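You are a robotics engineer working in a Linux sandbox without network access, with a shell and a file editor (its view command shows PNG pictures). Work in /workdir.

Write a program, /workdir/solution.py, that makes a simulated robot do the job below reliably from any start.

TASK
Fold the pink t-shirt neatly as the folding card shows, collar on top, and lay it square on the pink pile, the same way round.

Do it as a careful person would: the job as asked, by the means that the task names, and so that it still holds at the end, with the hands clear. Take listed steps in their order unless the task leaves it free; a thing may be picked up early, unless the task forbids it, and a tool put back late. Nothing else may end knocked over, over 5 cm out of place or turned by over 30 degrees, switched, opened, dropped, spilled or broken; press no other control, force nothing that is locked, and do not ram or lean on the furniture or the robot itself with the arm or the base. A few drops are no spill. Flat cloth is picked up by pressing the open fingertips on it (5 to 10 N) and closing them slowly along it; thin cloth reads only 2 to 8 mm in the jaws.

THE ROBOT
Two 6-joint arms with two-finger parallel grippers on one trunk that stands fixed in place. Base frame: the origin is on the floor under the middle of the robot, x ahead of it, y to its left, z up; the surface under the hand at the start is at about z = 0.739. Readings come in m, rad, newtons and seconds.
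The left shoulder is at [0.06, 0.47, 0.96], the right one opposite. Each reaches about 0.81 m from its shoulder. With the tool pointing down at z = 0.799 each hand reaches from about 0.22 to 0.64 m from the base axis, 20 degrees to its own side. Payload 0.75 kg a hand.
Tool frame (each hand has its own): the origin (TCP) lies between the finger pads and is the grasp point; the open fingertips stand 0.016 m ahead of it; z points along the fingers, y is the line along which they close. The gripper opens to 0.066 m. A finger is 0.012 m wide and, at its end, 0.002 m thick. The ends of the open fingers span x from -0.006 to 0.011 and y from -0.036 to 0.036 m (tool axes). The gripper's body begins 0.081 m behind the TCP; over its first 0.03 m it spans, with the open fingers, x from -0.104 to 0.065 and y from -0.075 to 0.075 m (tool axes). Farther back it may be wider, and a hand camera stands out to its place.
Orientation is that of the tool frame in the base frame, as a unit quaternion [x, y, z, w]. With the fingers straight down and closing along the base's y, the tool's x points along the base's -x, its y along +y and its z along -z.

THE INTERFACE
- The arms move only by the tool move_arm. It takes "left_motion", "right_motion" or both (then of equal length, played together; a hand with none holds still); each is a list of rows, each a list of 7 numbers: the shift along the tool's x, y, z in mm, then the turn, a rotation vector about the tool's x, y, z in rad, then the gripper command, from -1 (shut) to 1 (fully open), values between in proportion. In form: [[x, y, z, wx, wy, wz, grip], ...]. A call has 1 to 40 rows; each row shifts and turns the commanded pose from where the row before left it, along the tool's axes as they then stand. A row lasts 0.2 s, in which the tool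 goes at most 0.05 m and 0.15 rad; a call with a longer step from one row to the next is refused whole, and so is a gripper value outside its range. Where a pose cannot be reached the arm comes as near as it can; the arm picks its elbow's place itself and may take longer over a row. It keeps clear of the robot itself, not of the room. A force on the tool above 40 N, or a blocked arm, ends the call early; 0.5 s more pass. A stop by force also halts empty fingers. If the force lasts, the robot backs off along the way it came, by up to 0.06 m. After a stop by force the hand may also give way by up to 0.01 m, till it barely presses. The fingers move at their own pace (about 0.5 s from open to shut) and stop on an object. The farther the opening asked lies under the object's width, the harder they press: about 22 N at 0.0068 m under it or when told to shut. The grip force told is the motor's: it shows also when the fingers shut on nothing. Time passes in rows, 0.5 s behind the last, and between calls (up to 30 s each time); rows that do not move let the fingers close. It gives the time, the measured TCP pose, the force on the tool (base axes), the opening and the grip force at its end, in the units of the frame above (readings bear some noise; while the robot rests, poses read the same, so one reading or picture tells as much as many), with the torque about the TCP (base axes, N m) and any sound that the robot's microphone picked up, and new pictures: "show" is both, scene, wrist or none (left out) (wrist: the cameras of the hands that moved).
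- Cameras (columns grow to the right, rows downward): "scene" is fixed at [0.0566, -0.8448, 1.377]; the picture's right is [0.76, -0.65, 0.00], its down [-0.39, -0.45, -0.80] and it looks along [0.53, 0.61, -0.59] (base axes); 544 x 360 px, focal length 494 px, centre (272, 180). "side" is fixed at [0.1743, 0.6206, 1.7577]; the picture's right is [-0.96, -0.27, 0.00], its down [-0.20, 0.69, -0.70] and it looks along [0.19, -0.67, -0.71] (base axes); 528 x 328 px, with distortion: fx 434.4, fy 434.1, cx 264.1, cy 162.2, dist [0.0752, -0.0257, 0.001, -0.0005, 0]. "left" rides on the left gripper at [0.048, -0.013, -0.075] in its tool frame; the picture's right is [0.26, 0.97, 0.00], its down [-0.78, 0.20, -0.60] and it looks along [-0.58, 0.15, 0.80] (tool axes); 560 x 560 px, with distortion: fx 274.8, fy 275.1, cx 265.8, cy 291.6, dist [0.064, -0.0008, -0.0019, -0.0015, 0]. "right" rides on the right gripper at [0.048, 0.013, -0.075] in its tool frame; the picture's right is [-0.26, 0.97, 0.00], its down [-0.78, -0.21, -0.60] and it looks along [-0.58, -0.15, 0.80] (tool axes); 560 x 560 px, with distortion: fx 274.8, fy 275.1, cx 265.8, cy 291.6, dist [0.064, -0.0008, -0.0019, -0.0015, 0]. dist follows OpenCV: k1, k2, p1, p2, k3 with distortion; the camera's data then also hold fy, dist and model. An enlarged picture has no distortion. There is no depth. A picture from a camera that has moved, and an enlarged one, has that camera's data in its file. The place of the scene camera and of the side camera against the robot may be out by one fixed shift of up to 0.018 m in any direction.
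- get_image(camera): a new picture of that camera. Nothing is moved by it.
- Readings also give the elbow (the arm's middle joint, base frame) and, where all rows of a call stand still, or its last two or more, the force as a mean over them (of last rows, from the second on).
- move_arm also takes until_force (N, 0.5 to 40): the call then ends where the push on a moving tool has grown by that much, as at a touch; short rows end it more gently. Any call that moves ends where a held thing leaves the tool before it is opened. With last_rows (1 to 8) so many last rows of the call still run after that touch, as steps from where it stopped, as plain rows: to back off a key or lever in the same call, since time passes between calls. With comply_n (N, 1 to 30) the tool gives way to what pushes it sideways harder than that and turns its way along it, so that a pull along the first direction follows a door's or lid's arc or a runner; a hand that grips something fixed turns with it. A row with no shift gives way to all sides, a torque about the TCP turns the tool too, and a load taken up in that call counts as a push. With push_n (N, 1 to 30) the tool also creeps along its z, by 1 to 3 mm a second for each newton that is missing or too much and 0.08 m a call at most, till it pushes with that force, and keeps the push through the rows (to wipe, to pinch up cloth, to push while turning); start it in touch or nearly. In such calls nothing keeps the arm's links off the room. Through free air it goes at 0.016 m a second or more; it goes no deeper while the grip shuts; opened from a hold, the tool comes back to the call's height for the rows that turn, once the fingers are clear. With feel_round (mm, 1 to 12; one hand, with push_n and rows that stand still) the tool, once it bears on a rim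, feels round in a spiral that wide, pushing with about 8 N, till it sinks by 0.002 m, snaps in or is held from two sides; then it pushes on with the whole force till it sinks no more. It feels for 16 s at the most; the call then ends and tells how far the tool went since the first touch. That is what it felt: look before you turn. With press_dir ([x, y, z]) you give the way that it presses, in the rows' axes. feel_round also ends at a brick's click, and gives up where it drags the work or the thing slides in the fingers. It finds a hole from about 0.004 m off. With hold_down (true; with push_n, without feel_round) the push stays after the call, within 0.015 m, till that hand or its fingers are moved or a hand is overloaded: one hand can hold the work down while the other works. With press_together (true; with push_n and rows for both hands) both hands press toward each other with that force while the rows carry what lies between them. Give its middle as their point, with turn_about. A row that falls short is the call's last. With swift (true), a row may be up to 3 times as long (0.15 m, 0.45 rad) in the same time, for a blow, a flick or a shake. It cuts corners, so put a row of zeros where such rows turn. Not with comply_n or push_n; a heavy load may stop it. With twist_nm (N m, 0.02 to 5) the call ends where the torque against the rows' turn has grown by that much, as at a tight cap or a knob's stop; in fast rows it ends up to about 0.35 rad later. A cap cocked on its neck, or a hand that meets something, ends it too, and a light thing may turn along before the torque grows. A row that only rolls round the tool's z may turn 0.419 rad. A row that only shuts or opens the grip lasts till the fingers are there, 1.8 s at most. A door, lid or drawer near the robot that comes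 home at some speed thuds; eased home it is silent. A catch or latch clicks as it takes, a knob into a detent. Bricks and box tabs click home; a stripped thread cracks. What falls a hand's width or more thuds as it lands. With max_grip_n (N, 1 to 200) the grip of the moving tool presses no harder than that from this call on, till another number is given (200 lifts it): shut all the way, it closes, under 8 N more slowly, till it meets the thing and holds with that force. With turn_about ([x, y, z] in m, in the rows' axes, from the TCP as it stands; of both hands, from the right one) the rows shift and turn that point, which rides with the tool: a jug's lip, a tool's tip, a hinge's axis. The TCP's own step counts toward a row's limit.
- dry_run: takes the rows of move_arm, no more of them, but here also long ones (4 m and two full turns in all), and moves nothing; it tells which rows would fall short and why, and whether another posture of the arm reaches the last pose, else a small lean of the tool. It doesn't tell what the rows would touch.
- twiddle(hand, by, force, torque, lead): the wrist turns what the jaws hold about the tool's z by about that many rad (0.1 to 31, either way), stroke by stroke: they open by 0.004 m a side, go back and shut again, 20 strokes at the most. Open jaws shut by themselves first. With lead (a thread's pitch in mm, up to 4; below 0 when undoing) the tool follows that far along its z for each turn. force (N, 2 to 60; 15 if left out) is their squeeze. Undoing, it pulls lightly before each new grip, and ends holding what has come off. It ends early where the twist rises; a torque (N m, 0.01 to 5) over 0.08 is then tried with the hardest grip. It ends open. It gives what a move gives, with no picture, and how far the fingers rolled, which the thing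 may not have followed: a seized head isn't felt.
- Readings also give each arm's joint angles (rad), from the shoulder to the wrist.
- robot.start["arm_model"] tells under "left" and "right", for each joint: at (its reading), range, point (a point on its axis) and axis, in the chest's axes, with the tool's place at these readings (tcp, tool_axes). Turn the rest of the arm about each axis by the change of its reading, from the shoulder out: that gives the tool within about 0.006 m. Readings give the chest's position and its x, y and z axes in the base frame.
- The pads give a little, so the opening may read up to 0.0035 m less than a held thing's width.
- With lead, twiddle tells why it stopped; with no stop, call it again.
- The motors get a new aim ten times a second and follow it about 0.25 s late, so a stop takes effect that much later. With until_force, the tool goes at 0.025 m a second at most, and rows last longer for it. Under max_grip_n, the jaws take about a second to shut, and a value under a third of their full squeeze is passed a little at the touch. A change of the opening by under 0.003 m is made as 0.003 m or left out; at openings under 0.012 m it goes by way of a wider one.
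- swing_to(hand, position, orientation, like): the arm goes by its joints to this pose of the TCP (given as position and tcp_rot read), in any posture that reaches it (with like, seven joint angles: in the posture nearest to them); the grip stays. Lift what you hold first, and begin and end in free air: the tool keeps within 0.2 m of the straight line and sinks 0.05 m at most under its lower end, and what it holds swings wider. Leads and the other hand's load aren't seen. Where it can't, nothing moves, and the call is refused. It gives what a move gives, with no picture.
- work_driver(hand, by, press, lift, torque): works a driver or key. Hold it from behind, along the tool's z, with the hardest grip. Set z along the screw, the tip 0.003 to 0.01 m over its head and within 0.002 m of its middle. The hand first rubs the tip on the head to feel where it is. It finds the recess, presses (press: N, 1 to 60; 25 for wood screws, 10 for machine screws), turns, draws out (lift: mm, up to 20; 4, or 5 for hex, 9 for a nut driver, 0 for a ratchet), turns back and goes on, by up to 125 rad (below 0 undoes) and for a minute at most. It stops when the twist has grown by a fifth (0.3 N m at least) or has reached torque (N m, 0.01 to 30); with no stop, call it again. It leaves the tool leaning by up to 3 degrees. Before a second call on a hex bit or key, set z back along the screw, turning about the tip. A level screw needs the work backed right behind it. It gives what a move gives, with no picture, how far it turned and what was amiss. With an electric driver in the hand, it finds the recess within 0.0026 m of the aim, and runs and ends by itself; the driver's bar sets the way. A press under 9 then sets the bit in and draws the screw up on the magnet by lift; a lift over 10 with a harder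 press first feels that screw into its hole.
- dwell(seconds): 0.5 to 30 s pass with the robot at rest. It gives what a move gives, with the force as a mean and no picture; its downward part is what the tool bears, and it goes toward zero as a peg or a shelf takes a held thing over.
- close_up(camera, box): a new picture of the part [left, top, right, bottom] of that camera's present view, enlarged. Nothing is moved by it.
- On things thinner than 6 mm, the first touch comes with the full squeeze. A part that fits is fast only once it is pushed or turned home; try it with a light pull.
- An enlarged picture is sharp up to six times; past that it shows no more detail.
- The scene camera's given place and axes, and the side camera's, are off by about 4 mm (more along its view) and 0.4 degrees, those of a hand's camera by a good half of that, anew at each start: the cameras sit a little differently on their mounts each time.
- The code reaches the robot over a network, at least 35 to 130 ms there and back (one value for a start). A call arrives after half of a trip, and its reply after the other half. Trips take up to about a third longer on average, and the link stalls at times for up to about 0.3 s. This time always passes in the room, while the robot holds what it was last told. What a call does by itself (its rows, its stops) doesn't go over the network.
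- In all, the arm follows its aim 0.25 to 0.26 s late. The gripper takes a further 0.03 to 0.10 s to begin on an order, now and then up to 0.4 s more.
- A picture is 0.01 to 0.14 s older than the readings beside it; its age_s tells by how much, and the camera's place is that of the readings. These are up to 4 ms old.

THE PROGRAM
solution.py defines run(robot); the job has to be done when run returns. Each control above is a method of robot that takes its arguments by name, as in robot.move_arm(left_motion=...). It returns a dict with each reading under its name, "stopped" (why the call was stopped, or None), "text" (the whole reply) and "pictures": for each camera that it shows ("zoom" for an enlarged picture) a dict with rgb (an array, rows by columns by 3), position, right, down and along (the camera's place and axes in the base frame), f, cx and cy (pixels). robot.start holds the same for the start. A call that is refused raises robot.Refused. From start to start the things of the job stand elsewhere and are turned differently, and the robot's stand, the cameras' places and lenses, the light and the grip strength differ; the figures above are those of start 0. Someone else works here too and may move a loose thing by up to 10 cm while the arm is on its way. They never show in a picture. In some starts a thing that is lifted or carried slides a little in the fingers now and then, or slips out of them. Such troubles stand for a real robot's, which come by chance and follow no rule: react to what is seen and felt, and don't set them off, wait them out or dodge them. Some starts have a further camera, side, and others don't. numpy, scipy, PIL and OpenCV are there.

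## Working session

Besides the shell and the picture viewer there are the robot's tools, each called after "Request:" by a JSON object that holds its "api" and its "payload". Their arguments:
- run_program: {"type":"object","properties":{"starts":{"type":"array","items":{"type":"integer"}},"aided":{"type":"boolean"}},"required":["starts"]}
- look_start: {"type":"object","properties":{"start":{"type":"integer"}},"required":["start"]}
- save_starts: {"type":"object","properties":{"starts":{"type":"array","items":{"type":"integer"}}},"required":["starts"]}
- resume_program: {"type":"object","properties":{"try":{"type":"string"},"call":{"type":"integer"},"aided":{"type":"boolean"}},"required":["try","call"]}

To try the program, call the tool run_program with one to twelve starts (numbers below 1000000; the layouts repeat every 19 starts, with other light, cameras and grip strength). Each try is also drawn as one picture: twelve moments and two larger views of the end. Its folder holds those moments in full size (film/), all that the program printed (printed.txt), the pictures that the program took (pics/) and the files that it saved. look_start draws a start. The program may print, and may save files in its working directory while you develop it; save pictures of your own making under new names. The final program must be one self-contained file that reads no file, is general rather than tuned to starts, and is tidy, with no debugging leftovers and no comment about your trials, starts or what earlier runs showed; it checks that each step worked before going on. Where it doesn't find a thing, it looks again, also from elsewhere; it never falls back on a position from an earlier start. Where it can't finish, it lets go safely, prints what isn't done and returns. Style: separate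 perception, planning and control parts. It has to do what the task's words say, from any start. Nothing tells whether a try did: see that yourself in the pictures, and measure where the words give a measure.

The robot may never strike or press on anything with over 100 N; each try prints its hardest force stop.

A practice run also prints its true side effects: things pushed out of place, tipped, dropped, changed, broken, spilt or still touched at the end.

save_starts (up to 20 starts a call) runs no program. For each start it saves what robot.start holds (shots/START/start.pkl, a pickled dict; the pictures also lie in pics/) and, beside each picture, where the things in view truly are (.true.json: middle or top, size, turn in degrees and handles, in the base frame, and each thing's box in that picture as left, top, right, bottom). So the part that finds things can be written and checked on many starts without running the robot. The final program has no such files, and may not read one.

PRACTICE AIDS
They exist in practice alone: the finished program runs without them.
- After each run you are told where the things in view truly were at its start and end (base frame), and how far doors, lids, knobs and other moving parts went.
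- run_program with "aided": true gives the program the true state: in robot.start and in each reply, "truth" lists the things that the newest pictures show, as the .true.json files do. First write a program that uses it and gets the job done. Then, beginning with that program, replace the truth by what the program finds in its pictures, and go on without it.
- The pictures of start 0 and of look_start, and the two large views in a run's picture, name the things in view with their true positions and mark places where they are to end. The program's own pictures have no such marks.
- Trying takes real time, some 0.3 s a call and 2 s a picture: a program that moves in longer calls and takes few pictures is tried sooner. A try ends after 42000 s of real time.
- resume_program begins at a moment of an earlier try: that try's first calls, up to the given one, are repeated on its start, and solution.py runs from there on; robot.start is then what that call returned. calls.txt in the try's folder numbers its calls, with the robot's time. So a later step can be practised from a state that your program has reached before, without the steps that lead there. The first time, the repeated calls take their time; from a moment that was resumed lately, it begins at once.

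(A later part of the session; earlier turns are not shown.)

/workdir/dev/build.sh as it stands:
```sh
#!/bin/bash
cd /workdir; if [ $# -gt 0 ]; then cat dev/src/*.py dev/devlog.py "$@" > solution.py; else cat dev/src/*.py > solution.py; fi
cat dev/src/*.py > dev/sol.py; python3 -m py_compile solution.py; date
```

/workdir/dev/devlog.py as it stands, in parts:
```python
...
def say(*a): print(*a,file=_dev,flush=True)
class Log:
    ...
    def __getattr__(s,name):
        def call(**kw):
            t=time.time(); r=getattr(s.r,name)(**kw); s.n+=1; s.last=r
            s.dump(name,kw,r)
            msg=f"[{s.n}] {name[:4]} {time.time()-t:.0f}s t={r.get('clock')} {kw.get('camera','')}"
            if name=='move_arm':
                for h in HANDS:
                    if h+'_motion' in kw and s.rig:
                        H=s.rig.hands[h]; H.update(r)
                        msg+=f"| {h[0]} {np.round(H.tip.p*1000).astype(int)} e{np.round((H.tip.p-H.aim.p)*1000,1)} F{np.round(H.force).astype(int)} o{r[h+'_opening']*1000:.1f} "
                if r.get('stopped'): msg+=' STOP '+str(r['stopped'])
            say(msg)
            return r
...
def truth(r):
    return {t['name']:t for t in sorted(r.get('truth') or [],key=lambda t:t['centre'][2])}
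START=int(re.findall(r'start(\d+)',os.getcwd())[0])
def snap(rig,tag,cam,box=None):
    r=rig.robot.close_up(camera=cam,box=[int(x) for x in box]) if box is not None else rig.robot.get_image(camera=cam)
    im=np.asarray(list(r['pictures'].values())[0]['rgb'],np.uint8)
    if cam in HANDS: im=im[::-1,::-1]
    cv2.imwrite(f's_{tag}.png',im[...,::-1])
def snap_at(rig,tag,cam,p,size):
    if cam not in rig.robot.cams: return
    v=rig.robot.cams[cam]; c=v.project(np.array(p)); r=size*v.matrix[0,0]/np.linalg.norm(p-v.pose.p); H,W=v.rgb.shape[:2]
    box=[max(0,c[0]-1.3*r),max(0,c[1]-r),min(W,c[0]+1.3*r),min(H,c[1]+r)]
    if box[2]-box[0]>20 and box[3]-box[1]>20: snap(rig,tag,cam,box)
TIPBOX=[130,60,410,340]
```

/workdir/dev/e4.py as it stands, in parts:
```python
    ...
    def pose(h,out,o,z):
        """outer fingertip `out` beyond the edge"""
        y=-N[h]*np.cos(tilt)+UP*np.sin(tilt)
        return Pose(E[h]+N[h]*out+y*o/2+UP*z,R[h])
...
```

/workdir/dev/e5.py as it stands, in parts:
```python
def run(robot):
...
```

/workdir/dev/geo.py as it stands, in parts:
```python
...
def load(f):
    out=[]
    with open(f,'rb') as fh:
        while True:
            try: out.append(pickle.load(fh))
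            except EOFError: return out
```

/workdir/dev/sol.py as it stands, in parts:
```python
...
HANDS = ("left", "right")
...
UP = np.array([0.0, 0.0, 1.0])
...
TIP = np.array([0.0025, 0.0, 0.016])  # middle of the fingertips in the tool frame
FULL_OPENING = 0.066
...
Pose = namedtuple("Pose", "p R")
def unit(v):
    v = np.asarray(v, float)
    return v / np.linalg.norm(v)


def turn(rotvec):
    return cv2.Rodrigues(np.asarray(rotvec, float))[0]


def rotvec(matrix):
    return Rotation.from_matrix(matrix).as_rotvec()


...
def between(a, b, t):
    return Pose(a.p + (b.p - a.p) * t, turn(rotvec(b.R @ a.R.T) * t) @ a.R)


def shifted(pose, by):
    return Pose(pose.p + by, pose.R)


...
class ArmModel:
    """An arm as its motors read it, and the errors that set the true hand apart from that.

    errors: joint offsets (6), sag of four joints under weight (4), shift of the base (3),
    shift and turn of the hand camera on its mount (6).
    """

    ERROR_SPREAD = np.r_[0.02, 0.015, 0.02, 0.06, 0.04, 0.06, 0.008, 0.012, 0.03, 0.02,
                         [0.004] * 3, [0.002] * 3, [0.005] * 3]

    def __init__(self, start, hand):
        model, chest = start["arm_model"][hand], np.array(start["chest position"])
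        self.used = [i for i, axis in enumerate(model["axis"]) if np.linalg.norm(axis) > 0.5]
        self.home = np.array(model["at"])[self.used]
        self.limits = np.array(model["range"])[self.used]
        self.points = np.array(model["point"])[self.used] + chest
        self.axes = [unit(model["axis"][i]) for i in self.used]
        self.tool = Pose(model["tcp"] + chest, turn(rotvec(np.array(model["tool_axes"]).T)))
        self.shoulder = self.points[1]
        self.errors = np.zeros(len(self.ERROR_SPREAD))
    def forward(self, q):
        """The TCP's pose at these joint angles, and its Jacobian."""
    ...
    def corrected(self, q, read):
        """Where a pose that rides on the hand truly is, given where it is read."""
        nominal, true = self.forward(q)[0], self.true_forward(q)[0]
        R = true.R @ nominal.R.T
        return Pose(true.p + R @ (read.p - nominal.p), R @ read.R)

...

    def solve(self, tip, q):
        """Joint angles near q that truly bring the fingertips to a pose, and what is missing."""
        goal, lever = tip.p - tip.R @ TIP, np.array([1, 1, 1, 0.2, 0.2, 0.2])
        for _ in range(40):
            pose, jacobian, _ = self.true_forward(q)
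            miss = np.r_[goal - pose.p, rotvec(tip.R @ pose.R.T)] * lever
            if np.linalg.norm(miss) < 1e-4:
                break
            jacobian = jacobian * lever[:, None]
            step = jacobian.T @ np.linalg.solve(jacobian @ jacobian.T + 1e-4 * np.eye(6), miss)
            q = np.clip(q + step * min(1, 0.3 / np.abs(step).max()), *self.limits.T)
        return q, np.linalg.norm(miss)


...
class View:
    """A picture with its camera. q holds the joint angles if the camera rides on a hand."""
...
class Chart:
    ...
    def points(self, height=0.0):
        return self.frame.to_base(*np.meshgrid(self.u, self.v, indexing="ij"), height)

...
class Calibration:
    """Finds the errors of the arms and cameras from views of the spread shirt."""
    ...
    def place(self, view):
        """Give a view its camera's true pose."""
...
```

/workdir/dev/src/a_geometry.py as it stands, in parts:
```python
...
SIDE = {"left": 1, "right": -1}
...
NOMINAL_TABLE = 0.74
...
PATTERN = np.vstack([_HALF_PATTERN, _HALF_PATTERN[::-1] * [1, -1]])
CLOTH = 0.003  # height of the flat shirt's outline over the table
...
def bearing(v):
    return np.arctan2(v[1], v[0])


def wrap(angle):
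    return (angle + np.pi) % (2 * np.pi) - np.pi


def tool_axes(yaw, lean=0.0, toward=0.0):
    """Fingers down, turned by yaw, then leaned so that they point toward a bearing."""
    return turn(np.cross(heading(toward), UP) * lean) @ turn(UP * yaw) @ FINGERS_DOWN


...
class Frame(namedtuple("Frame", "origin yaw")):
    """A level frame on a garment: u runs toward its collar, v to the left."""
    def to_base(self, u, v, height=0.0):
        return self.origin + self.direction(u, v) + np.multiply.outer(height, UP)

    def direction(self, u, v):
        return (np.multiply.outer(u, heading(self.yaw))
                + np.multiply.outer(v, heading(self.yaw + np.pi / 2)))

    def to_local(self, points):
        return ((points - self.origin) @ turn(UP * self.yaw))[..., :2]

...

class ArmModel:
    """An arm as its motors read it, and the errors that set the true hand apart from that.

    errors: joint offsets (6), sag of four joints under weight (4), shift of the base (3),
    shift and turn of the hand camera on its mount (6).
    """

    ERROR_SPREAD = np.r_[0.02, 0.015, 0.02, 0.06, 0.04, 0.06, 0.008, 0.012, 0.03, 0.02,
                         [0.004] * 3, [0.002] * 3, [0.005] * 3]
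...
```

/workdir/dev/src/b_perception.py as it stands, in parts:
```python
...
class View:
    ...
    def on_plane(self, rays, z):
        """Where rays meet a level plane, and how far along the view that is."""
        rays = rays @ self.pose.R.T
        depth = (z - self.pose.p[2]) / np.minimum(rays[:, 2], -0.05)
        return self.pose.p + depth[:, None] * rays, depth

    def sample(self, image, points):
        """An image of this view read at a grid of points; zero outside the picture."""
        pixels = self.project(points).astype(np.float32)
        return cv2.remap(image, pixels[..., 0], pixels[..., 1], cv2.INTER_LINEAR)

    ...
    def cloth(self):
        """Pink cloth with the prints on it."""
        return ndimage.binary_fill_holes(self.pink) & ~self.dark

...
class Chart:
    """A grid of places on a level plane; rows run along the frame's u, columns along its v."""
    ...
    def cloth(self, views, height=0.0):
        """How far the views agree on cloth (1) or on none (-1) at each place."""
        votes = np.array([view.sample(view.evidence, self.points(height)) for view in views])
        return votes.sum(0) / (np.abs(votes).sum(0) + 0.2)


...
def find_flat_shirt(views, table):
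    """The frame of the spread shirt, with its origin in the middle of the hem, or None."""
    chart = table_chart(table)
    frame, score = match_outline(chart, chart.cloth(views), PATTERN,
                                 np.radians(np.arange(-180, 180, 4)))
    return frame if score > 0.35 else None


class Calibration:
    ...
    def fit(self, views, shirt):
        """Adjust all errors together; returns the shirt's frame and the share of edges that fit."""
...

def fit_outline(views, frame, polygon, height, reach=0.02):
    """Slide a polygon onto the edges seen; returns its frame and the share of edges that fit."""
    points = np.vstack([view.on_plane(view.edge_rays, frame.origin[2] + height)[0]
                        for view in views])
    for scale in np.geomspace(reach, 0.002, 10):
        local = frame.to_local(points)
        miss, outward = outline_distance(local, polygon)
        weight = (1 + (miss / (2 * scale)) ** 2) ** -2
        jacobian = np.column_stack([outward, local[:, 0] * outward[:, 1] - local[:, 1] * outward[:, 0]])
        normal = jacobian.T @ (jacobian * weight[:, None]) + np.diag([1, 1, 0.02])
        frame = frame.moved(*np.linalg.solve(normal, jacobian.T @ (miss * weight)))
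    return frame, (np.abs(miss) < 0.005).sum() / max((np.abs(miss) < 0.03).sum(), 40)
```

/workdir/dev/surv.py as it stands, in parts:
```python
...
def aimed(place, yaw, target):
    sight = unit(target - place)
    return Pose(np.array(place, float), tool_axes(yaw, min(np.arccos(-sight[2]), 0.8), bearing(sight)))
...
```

```bash
cd /workdir; cat > dev/src/d_control.py <<'E'
# ----------------------------------------------------------------------------------------------
# Control
# ----------------------------------------------------------------------------------------------

class Hand:
    """Turns true fingertip poses into commands for one arm, leading its joints by their friction."""

    FRICTION_LEAD = np.array([0.002, 0.009, 0.009, 0.004, 0.002, 0.005])

    def __init__(self, name, start):
        self.name, self.model = name, ArmModel(start, name)
        self.update(start)
        self.opening = self.read_opening
        self.restart()

    def update(self, reply):
        self.q = np.array(reply[f"{self.name}_joint angles"])[self.model.used]
        self.read = Pose(np.array(reply[f"{self.name}_position"]),
                         Rotation.from_quat(reply[f"{self.name}_tcp_rot"]).as_matrix())
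        self.force = np.array(reply[f"{self.name}_contact_force"])
        self.read_opening = reply[f"{self.name}_opening"]

    def restart(self):
        """Take up from where the hand is."""
        self.command, self.aim, self.aim_q = self.read, self.tip, self.q
        self.lead, self.trim = np.zeros(6), np.zeros(3)

    @property
    def tip(self):
        tool = self.model.corrected(self.q, self.read)
        return shifted(tool, tool.R @ TIP)

    @property
    def holds(self):
        return self.opening == 0 and self.read_opening > 0.0004

    def command_for(self, aim):
        """The next pose to command; the tool leans outward where the arm is too short."""
        self.trim = self.trim * np.exp(-np.linalg.norm(aim.p - self.aim.p) / 0.08)
        q, _ = self.model.solve(self.model.within_reach(shifted(aim, self.trim)), self.aim_q)
        self.lead = np.clip(self.lead + (q - self.aim_q) / 0.004, -1, 1)
        self.aim, self.aim_q = aim, q
        return self.model.forward(q + self.lead * self.FRICTION_LEAD)[0]

    def row(self, command, opening):
        row = [*(self.command.R.T @ (command.p - self.command.p) * 1000),
               *rotvec(self.command.R.T @ command.R),
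               np.clip(2 * opening / FULL_OPENING - 1, -1, 1)]
        self.command, self.opening = command, opening
        return [float(value) for value in row]


class Rig:
    """Both arms and the cameras."""

    def __init__(self, robot):
        self.robot = robot
        self.hands = {name: Hand(name, robot.start) for name in HANDS}
        self.models = {name: hand.model for name, hand in self.hands.items()}
        self.calibration = Calibration(self.models)

    def views(self, reply):
        return [self.calibration.place(View(name, picture, self.hands[name].q if name in HANDS else None))
                for name, picture in (reply.get("pictures") or {}).items()]

    def look(self, *cameras):
        return [view for camera in cameras for view in self.views(self.robot.get_image(camera=camera))]

    def follow(self, paths, openings=None):
        """Play equally long lists of fingertip poses; returns why it stopped early, or None."""
        hands = [self.hands[name] for name in paths]
        count = len(paths[hands[0].name])
        grips = [np.linspace(hand.opening, (openings or {}).get(hand.name, hand.opening), count + 1)
                 for hand in hands]
        rows = []
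        for i in range(count):
            legs = [(hand.command, hand.command_for(paths[hand.name][i])) for hand in hands]
            parts = max(steps_between(*leg, 0.048, 0.145) for leg in legs)
            for part in range(1, parts + 1):
                rows.append([hand.row(between(*leg, part / parts), grip[i + 1])
                             for hand, leg, grip in zip(hands, legs, grips)])
        for first in range(0, len(rows), 40):
            reply = self.robot.move_arm(**{f"{hand.name}_motion": list(motion) for hand, motion
                                           in zip(hands, zip(*rows[first:first + 40]))})
            for hand in self.hands.values():
                hand.update(reply)
            if reply["stopped"] or "out of reach" in reply["text"]:
                for hand in hands:
                    hand.restart()
                return reply["stopped"] or "out of reach"
        return None

    def glide(self, goals, openings=None, step=0.035, rows=1):
        """Go straight to a pose with each of the hands named."""
        starts = {name: self.hands[name].aim for name in goals}
        rows = max(rows, *(steps_between(starts[name], goals[name], step, 0.12) for name in goals))
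        return self.follow({name: [between(starts[name], goal, (i + 1) / rows) for i in range(rows)]
                            for name, goal in goals.items()}, openings)

    def shift(self, shifts, openings=None, step=0.035, rows=1):
        return self.glide({name: shifted(self.hands[name].aim, by) for name, by in shifts.items()},
                          openings, step, rows)

    def stay(self, names, openings=None, rows=1):
        return self.shift(dict.fromkeys(names, 0.0), openings, rows=rows)

    def settle(self, names, tolerance=0.002, axes=(1, 1, 1)):
        """Trim the commands until the fingertips are where they are aimed."""
        for _ in range(2):
            misses = {name: (self.hands[name].aim.p - self.hands[name].tip.p) * axes for name in names}
            off = [name for name in names if np.linalg.norm(misses[name]) > tolerance]
            if not off:
                return
            for name in off:
                self.hands[name].trim += np.clip(0.8 * misses[name], -0.015, 0.015)
            self.stay(off)

    def press(self, names, force):
        """Sink from just over a surface until the fingertips bear on it with about this force."""
        for _ in range(8):
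            shifts = {}
            for name in names:
                hand = self.hands[name]
                missing = force - hand.force[2]
                if missing > 1.5:
                    reach = np.linalg.norm((hand.aim.p - hand.model.shoulder)[:2])
                    shifts[name] = -UP * np.clip(missing * 0.002 * reach ** 2, 0.001, 0.004)
            if not shifts:
                return
            self.shift(shifts)


E
python3 - <<'E'
import re
p='/workdir/dev/src/a_geometry.py'; s=open(p).read()
s=s.replace('''def shifted(pose, by):''','''def steps_between(a, b, shift, angle):
    """How many steps of at most this shift and angle lead from one pose to another."""
    return int(max(np.linalg.norm(b.p - a.p) / shift, np.linalg.norm(rotvec(b.R @ a.R.T)) / angle)) + 1


def shifted(pose, by):''')
s=s.replace('''    def solve(self, tip, q):''','''    def stretch(self, tip):
        """How far the wrist is beyond the arm's reach with the fingertips at a pose."""
        return np.linalg.norm(tip.p - self.HAND * tip.R[:, 2] - self.shoulder) - self.REACH

    def within_reach(self, tip):
        """A fingertip pose, leaned outward as far as it takes to reach it."""
        if self.stretch(tip) <= 0:
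            return tip
        way, fingers = tip.p - self.shoulder, tip.R[:, 2]
        far = np.linalg.norm(way)
        allowed = (far ** 2 + self.HAND ** 2 - self.REACH ** 2) / (2 * far * self.HAND)
        lean = np.arccos(fingers @ way / far) - np.arccos(min(allowed, 0.97))
        return Pose(tip.p, turn(unit(np.cross(fingers, way)) * lean) @ tip.R)

    def solve(self, tip, q):''')
s=s.replace('''                         [0.004] * 3, [0.002] * 3, [0.005] * 3]
''','''                         [0.004] * 3, [0.002] * 3, [0.005] * 3]
    REACH = 0.58  # from the shoulder to the wrist, with the elbow still a little bent
    HAND = 0.216  # from the wrist to the fingertips
''')
open(p,'w').write(s)
E
python3 - <<'E'
import pickle,sys
sys.path.insert(0,'/workdir/dev')
import subprocess; subprocess.run('/workdir/dev/build.sh')
from sol import *
np.set_printoptions(precision=4,suppress=True)
for s in (0,5,9):
    st=pickle.load(open(f'/workdir/shots/{s}/start.pkl','rb'))
    m=ArmModel(st,'right'); print(m.limits.T, m.shoulder); print(np.linalg.norm(np.diff(m.points,axis=0),axis=1), np.linalg.norm(m.tool.p-m.points[4]),np.linalg.norm(m.points[2]-m.points[4]))
E
```

```text
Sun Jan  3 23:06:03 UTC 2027
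[[-3.0543 -1.8151  0.0349 -3.0543 -1.8326 -3.0543]
 [ 3.0543  1.2217  3.1067  3.0543  2.1991  3.0543]] [ 0.0601 -0.4701  0.96  ]
[0.0481 0.3059 0.2    0.0999 0.1048] 0.19975252188645828 0.299966814831241
[[-3.0543 -1.8151  0.0349 -3.0543 -1.8326 -3.0543]
 [ 3.0543  1.2217  3.1067  3.0543  2.1991  3.0543]] [ 0.0599 -0.4698  0.9602]
[0.048  0.3059 0.2    0.1    0.1047] 0.19976488680446322 0.29998534964227835
[[-3.0543 -1.8151  0.0349 -3.0543 -1.8326 -3.0543]
 [ 3.0543  1.2217  3.1067  3.0543  2.1991  3.0543]] [ 0.0599 -0.4701  0.9599]
[0.048  0.3059 0.2    0.1    0.1048] 0.199748316638714 0.3000064332643552
```

```bash
cd /workdir; cat > dev/src/c_planning.py <<'E'
# ----------------------------------------------------------------------------------------------
# Planning
# ----------------------------------------------------------------------------------------------

FOLD = 0.085  # from the shirt's middle line to a side fold

# Left hand's place and yaw in degrees, and the spot of the shirt that it points at; mirrored for the right.
SURVEY = [((0.30, 0.16, 1.05), -20, (0.22, 0.00)), ((0.42, 0.20, 1.02), 25, (0.25, 0.05)),
          ((0.30, 0.26, 0.95), -60, (0.20, 0.05)), ((0.27, 0.14, 0.93), -10, (0.10, 0.05)),
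          ((0.44, 0.24, 0.92), -85, (0.28, 0.10)), ((0.40, 0.14, 0.93), -20, (0.33, 0.03))]


def aimed(place, yaw, target):
    """The fingertips at a place, pointing at a target."""
    sight = unit(target - place)
    return Pose(np.array(place, float), tool_axes(yaw, min(np.arccos(-sight[2]), 0.8), bearing(sight)))


def survey_poses(shirt):
    return [{name: aimed(np.array(place) * [1, SIDE[name], 1], np.radians(yaw) * SIDE[name],
                         shirt.to_base(u, v * SIDE[name])) for name in HANDS}
            for place, yaw, (u, v) in SURVEY]


def jaw_yaw(across, near=0.0):
    """The yaw nearest to another at which the fingers close along a direction."""
    return near + wrap(2 * (bearing(across) - np.pi / 2 - near)) / 2


class Pinch:
    """One hand's way to pinch up an edge.

    The outer fingertip lands on the table just beyond the edge and the inner one on the cloth.
    While they close, the hand moves so that the inner one keeps the cloth in its place.
    """

    def __init__(self, model, edge, outward, opening, tilt=0.0, gap=0.005, yaw=0.0, extra=0.0):
        self.opening, self.outward, self.yaw = opening, outward, jaw_yaw(outward, yaw)
        across = UP * np.sin(tilt) - outward * np.cos(tilt)
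        start = edge + outward * gap + across * opening / 2
        end = edge + outward * (gap - opening + 0.004 - extra)
        upright = tool_axes(self.yaw, tilt, bearing(-outward))
        leaned = [turn(across * lean) @ upright for lean in sorted(np.arange(-0.6, 0.61, 0.02), key=abs)]
        R = min(leaned, key=lambda R: max(model.stretch(Pose(start, R)), model.stretch(Pose(end, R)), 0))
        self.open, self.shut = Pose(start, R), Pose(end, R)


def side_arc(shirt, held, phase, floor):
    """Where a held spot of a side goes as that side swings over by an angle, never taut."""
    u, v = held
    radius = abs(v) - FOLD
    return shirt.to_base(u, np.sign(v) * (FOLD + radius * np.cos(phase)),
                         floor + 0.75 * radius * np.sin(phase))


E
python3 - <<'E'
p='/workdir/dev/src/b_perception.py'; s=open(p).read()
s=s.replace('''def fit_outline(views, frame, polygon, height, reach=0.02):
    """Slide a polygon onto the edges seen; returns its frame and the share of edges that fit."""
    points = np.vstack([view.on_plane(view.edge_rays, frame.origin[2] + height)[0]
                        for view in views])
''','''def fit_outline(views, frame, polygon, height, reach=0.02, keep=None):
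    """Slide a polygon onto the edges seen; returns its frame and the share of edges that fit."""
    seen = [view.on_plane(view.edge_rays, frame.origin[2] + height) for view in views]
    points = np.vstack([points for points, _ in seen])
    if keep:
        points = points[keep(*frame.to_local(points).T)]
''')
open(p,'w').write(s)
p='/workdir/dev/src/a_geometry.py'; s=open(p).read()
s=s.replace('''class ArmModel:''','''def clipped(polygon, normal, limit):
    """The part of a polygon that reaches no farther than a limit along a normal."""
    beyond, corners = polygon @ normal - limit, []
    for a, b, at_a, at_b in zip(polygon, np.roll(polygon, -1, axis=0), beyond, np.roll(beyond, -1)):
        if at_a < 0:
            corners.append(a)
        if (at_a < 0) != (at_b < 0):
            corners.append(a + (b - a) * at_a / (at_a - at_b))
    return np.array(corners)


class ArmModel:''')
open(p,'w').write(s)
E
cat >> dev/devlog.py <<'E'
def top(tag,views,frame,polygon=None,h=0.005,U=(-0.05,0.45),V=(-0.27,0.27),cell=0.001):
    ch=Chart(frame,U,V,cell); P=ch.points(h); acc=np.zeros(P.shape,np.float32); best=np.zeros(P.shape[:2])
    for v in views:
        ok=v.sample((~ndimage.binary_dilation(ndimage.binary_opening(v.dark,iterations=3),iterations=8,border_value=1)).astype(np.float32),P)
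        d=P-v.pose.p; w=(ok>.99)*np.abs(d[...,2])/np.linalg.norm(d,axis=-1)**3
        m=w>best; acc[m]=v.sample(v.rgb,P)[m]; best=np.maximum(best,w)
    im=np.ascontiguousarray(acc.astype(np.uint8))
    if polygon is not None:
        for q in (polygon-[U[0],V[0]])/cell: cv2.circle(im,(int(q[1]),int(q[0])),2,(0,160,0),-1)
    cv2.imwrite(f's_{tag}.png',im[::-1,::-1,::-1])
def fs(f): return f"({f.origin[0]*1000:.0f},{f.origin[1]*1000:.0f},{np.degrees(f.yaw):.1f})"
def tshirt(rig):
    return truth(rig.robot.last).get('pink t-shirt')
def tlocal(rig,f):
    t=tshirt(rig)
    return None if not t else (np.round(f.to_local(np.array(t['own_corners']+[t['neck']]))*1000).astype(int).tolist(), round((t['top_z']-f.origin[2])*1000))
E
python3 - <<'E'
p='/workdir/dev/devlog.py'; s=open(p).read()
s=s.replace("""                if r.get('stopped'): msg+=' STOP '+str(r['stopped'])
""","""                bad=[l for l in r['text'].split('\\n') if 'out of reach' in l]
                if r.get('stopped') or bad: msg+=f" STOP {r['stopped']} {bad}"; print(f"[{s.n}] STOP {r['stopped']} {[b[:6]+b[55:] for b in bad]}")
""")
open(p,'w').write(s)
E
cat > dev/surv.py <<'E'
def begin(robot):
    robot=Log(robot); rig=robot.rig=Rig(robot)
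    views=rig.views(robot.start)
    robot.cams={v.camera:v for v in views}
    shirt=find_flat_shirt(views,NOMINAL_TABLE)
    for poses in survey_poses(shirt):
        rig.glide(poses)
        views+=rig.look(*HANDS)
    shirt,share=rig.calibration.fit(views,shirt)
    for H in rig.hands.values(): H.aim=H.tip
    say('calib',fs(shirt),share,tlocal(rig,shirt))
    return rig,shirt
E
cat > dev/e6.py <<'E'
#      sleeve site, opening, tilt, extra | hem opening, tilt | sweep height (None: no sweep)
VAR=[('cuff',.025,0,0,.025,0,None),('cuff',.025,0,0,.025,0,.009),('cuff',.035,0,0,.035,0,.009),('cuff',.025,15,.005,.030,4,.009),
     ('tip',.025,0,0,.020,0,None),('tip',.025,0,0,.020,0,.009),('tip',.035,0,0,.035,0,.006),('tip',.025,15,.005,.025,4,.006),
     ('cuff',.020,5,0,.030,0,None),('tip',.020,5,0,.030,0,.009),('cuff',.025,25,.01,.020,4,None),('tip',.025,25,.01,.025,0,.006)]
STARTS=[0,1,2,3,4,5,6,7,8,9,10,11]
V=VAR[STARTS.index(START%19)]
def overview(rig,shirt,poly,tag):
    c=shirt.to_base(0.2,0); c[0]=min(c[0],0.44); c[1]=np.clip(c[1],-0.02,0.04)
    rig.glide({h:aimed(c+[0,SIDE[h]*0.15,0.24],-SIDE[h]*1.4,shirt.to_base(0.2,SIDE[h]*0.09)) for h in HANDS},{h:FULL_OPENING for h in HANDS},step=0.045)
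    views=rig.look(*HANDS)
    shirt,share=fit_outline(views,shirt,poly,0.004)
    top(tag,views,shirt,poly); print(tag,fs(shirt),f'{share:.2f}',tlocal(rig,shirt))
    snap_at(rig,tag+'s','scene',shirt.to_base(0.2,0),0.17)
    return shirt
def slide(rig,shirt,goal,spots):
    def poses(f,z): return {h:Pose(f.to_base(*spots[h],z),tool_axes(0)) for h in HANDS}
    rig.glide(poses(shirt,0.05),{h:0 for h in HANDS})
    rig.glide(poses(shirt,0.012),step=0.02)
    rig.glide(poses(shirt,0.002),step=0.008)
    rig.press(HANDS,7)
    rig.glide({h:Pose(np.r_[p.p[:2],rig.hands[h].aim.p[2]],p.R) for h,p in poses(goal,0).items()},step=0.015)
    rig.shift({h:UP*0.05 for h in HANDS},step=0.025)
def pinch(rig,P,tag):
    rig.glide({h:shifted(p.open,UP*0.06) for h,p in P.items()},{h:p.opening for h,p in P.items()},step=0.045)
    rig.glide({h:shifted(p.open,UP*0.016) for h,p in P.items()},step=0.025)
    rig.settle(P,0.0015,(1,1,0))
    rig.glide({h:shifted(p.open,UP*0.001) for h,p in P.items()},step=0.008)
    rig.press(P,8)
    for h in P: snap(rig,tag+h[0]+'0',h,TIPBOX)
    rig.shift({h:p.shut.p-p.open.p for h,p in P.items()},{h:0 for h in P},rows=int(min(p.opening for p in P.values())/0.0033))
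def fold_side(rig,shirt,near,poly,goal,tag):
    s=SIDE[near]; far=HANDS[near=='left']
    site,op,tilt,extra,hop,htilt,sweep=V
    e,n={'cuff':((0.287,0.230),(-0.52,0.85)),'tip':((0.297,0.236),(0,1))}[site]
    P={near:Pinch(rig.models[near],shirt.to_base(e[0],s*e[1]),unit(shirt.direction(n[0],s*n[1])),op,np.radians(tilt),extra=extra),
       far:Pinch(rig.models[far],shirt.to_base(0.014,s*0.1505),shirt.direction(0,s),hop,np.radians(htilt))}
    held={h:shirt.to_local(p.shut.p) for h,p in P.items()}
    endyaw={h:-wrap(p.yaw-shirt.yaw) for h,p in P.items()}
    pinch(rig,P,tag)
    floor=0.010; ph0=np.radians(55)
    rig.follow({h:[Pose(side_arc(shirt,held[h],ph,floor),P[h].shut.R) for ph in np.linspace(0,ph0,6)[1:]] for h in HANDS})
    print(tag,'open',[rig.hands[h].read_opening for h in (near,far)])
    if goal:
        rig.glide({h:Pose(side_arc(goal,held[h],ph0,floor),P[h].shut.R) for h in HANDS},step=0.02)
    views=rig.look(*HANDS)
    for v in views: cv2.imwrite(f's_{tag}{v.camera[0]}1.png',v.rgb[::-1,::-1,::-1])
    shirt,share=fit_outline(views,goal or shirt,poly,CLOTH,keep=lambda u,v:v*s<0.04)
    say(tag,'apex',fs(shirt),share,tlocal(rig,shirt)); snap_at(rig,tag+'a','scene',shirt.to_base(0.2,0),0.2)
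    N=11; paths={}
    for h in HANDS:
        a=rig.hands[h].aim; off=a.p-side_arc(shirt,held[h],ph0,floor)
        b=Pose(a.p,tool_axes(shirt.yaw+endyaw[h],0.5*(h==far),bearing(shirt.direction(0,s))))
        paths[h]=[Pose(side_arc(shirt,held[h],ph0+(np.pi-ph0)*t,floor)+off*max(0,1-2*t),between(a,b,t).R) for t in np.arange(1,N+1)/N]
    rig.follow(paths)
    rig.settle(HANDS,0.003)
    for h in HANDS: snap(rig,tag+h[0]+'2',h,TIPBOX)
    snap_at(rig,tag+'b','scene',shirt.to_base(0.2,0),0.17)
    d=shirt.direction(0,-s)
    rig.shift({h:d*0.010+UP*0.003 for h in HANDS},{h:0.02 for h in HANDS},rows=2)
    if sweep:
        rig.shift({h:d*0.004+UP*(sweep-floor) for h in HANDS})
        rig.shift({h:d*0.025 for h in HANDS},step=0.01)
    rig.shift({h:d*0.01+UP*0.06 for h in HANDS},step=0.02)
    return shirt
def run(robot):
    rig,shirt=begin(robot); z=shirt.origin[2]
    F1=Frame(np.array([0.262,0.07,z]),np.radians(12)); F2=Frame(np.array([0.262,-0.075,z]),np.radians(12))
    slide(rig,shirt,F1,{'left':(0.16,0.11),'right':(0.16,-0.11)})
    poly=PATTERN
    shirt=overview(rig,F1,poly,'A')
    shirt=fold_side(rig,shirt,'right',poly,F2,'R'); poly=clipped(poly,np.array([0,-1]),FOLD)
    shirt=overview(rig,shirt,poly,'B')
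    shirt=fold_side(rig,shirt,'left',poly,None,'L'); poly=clipped(poly,np.array([0,1]),FOLD)
    shirt=overview(rig,shirt,poly,'C')
E
dev/build.sh dev/surv.py dev/e6.py
```

```text
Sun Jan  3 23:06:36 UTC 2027
```

```bash
cd /workdir; cat > dev/fake.py <<'E'
"""Kinematic stand-in to shake out Python errors before a real try."""
import sys,os,pickle,numpy as np,importlib.util
from scipy.spatial.transform import Rotation as Ro
start=int(sys.argv[1]) if len(sys.argv)>1 else 0
os.makedirs(f'/tmp/fake_start{start}',exist_ok=True); os.chdir(f'/tmp/fake_start{start}')
spec=importlib.util.spec_from_file_location('S','/workdir/solution.py'); S=importlib.util.module_from_spec(spec); spec.loader.exec_module(S)
class Fake:
    class Refused(Exception): pass
    def __init__(s):
        s.start=pickle.load(open(f'/workdir/shots/{start%19}/start.pkl','rb')); s.r=dict(s.start,stopped=None,text='',pictures={})
        s.m={h:S.ArmModel(s.start,h) for h in S.HANDS}; s.q={h:np.array(s.start[h+'_joint angles'])[s.m[h].used] for h in S.HANDS}
        s.c={h:S.Pose(np.array(s.start[h+'_position']),Ro.from_quat(s.start[h+'_tcp_rot']).as_matrix()) for h in S.HANDS}; s.n=0
    def move_arm(s,**kw):
        s.n+=1
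        for h in S.HANDS:
            rows=kw.get(h+'_motion')
            if not rows: continue
            for i,r in enumerate(rows):
                assert np.linalg.norm(r[:3])<=50 and np.linalg.norm(r[3:6])<=.15
                c=s.c[h]; s.c[h]=c=S.Pose(c.p+c.R@r[:3]/1000,c.R@S.turn(r[3:6]))
                q,miss=s.m[h].solve(S.shifted(c,c.R@S.TIP),s.q[h])
                if miss>.002 or np.abs(q-s.q[h]).max()>0.5 or (np.abs(q[:,None]-s.m[h].limits)<0.02).any(): print('call',s.n,h,'row',i,'miss',round(miss,4),q.round(2))
                s.q[h]=q
            z=(c.p+c.R@S.TIP)[2]
            s.r.update({h+'_position':c.p,h+'_tcp_rot':Ro.from_matrix(c.R).as_quat(),h+'_joint angles':np.insert(q,2,0),h+'_opening':max(0.003,(r[6]+1)*.033),h+'_contact_force':[0,0,max(0,(0.742-z)*1700)]})
            n=len(rows)
        s.r['clock']=round(s.r['clock']+0.6+0.2*n,1)
        return dict(s.r)
    def get_image(s,camera,**k): return {'pictures':{camera:s.start['pictures'][camera]},'stopped':None,'text':''}
    close_up=get_image
    def dry_run(s,**k): return {'stopped':None,'text':'','pictures':{}}
    def dwell(s,**k): return dict(s.r)
S.fit_outline=lambda views,frame,*a,**k:(frame,1.0)
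S.Calibration.fit=lambda self,views,shirt:(shirt,1.0)
if os.path.exists('/workdir/dev/fake_hooks.py'): exec(open('/workdir/dev/fake_hooks.py').read())
f=Fake(); S.run(f); print('clock',f.r['clock'],'moves',f.n)
E
python3 dev/fake.py 3; python3 dev/fake.py 11 | tail -5
```

```text
A (262,70,12.0) 1.00 None
R open [0.003, 0.003]
B (262,-75,12.0) 1.00 None
L open [0.003, 0.003]
call 41 left row 1 miss 0.0 [0.81 1.2  0.76 0.   0.37 0.47]
call 42 left row 0 miss 0.0001 [0.82 1.21 0.76 0.   0.33 0.47]
call 43 left row 0 miss 0.004 [0.82 1.22 0.77 0.01 0.25 0.48]
call 43 left row 1 miss 0.007 [0.83 1.22 0.78 0.02 0.16 0.48]
call 43 left row 2 miss 0.007 [0.83 1.22 0.79 0.05 0.05 0.44]
call 44 left row 0 miss 0.007 [0.84 1.22 0.77 0.02 0.08 0.47]
call 44 left row 1 miss 0.0 [0.84 1.2  0.77 0.02 0.11 0.47]
C (262,-75,12.0) 1.00 None
clock 78.2 moves 45
call 43 left row 1 miss 0.0069 [0.83 1.22 0.78 0.03 0.17 1.01]
call 43 left row 2 miss 0.007 [0.83 1.22 0.79 0.07 0.06 0.97]
call 44 left row 0 miss 0.007 [0.83 1.22 0.77 0.04 0.1  1.01]
C (262,-75,12.0) 1.00 None
clock 75.4 moves 45
```

```bash
cd /workdir; python3 - <<'E'
p='dev/e6.py'; s=open(p).read()
s=s.replace("""F1=Frame(np.array([0.262,0.07,z]),np.radians(12)); F2=Frame(np.array([0.262,-0.075,z]),np.radians(12))""",
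"""F1=Frame(np.array([0.24,0.10,z]),0); F2=Frame(np.array([0.24,-0.02,z]),0); F3=Frame(np.array([0.27,-0.07,z]),np.radians(12)); F4=Frame(np.array([0.245,0.04,z]),0)""")
s=s.replace("""    shirt=fold_side(rig,shirt,'left',poly,None,'L')""","""    slide(rig,shirt,F3,{'left':(0.20,0.12),'right':(0.06,-0.06)})
    shirt=overview(rig,F3,poly,'B2')
    shirt=fold_side(rig,shirt,'left',poly,F4,'L')""")
s=s.replace("""rig.glide({h:Pose(side_arc(goal,held[h],ph0,floor),P[h].shut.R) for h in HANDS},step=0.02)""","""rig.glide({h:Pose(side_arc(goal,held[h],ph0,floor),tool_axes(-s*0.4*(h==near))) for h in HANDS},step=0.02)""")
s=s.replace("rig.shift({h:d*0.025 for h in HANDS},step=0.01)","rig.shift({h:d*0.02 for h in HANDS},step=0.01)").replace("d*0.01+UP*0.06","UP*0.06")
open(p,'w').write(s)
E
dev/build.sh dev/surv.py dev/e6.py; python3 dev/fake.py 3; python3 dev/fake.py 11 | tail -5
```

```text
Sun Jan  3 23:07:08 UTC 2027
A (240,100,0.0) 1.00 None
R open [0.003, 0.003]
B (240,-20,0.0) 1.00 None
B2 (270,-70,12.0) 1.00 None
L open [0.003, 0.003]
C (245,40,0.0) 1.00 None
clock 89.2 moves 50
B (240,-20,0.0) 1.00 None
B2 (270,-70,12.0) 1.00 None
L open [0.003, 0.003]
C (245,40,0.0) 1.00 None
clock 86.0 moves 52
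```

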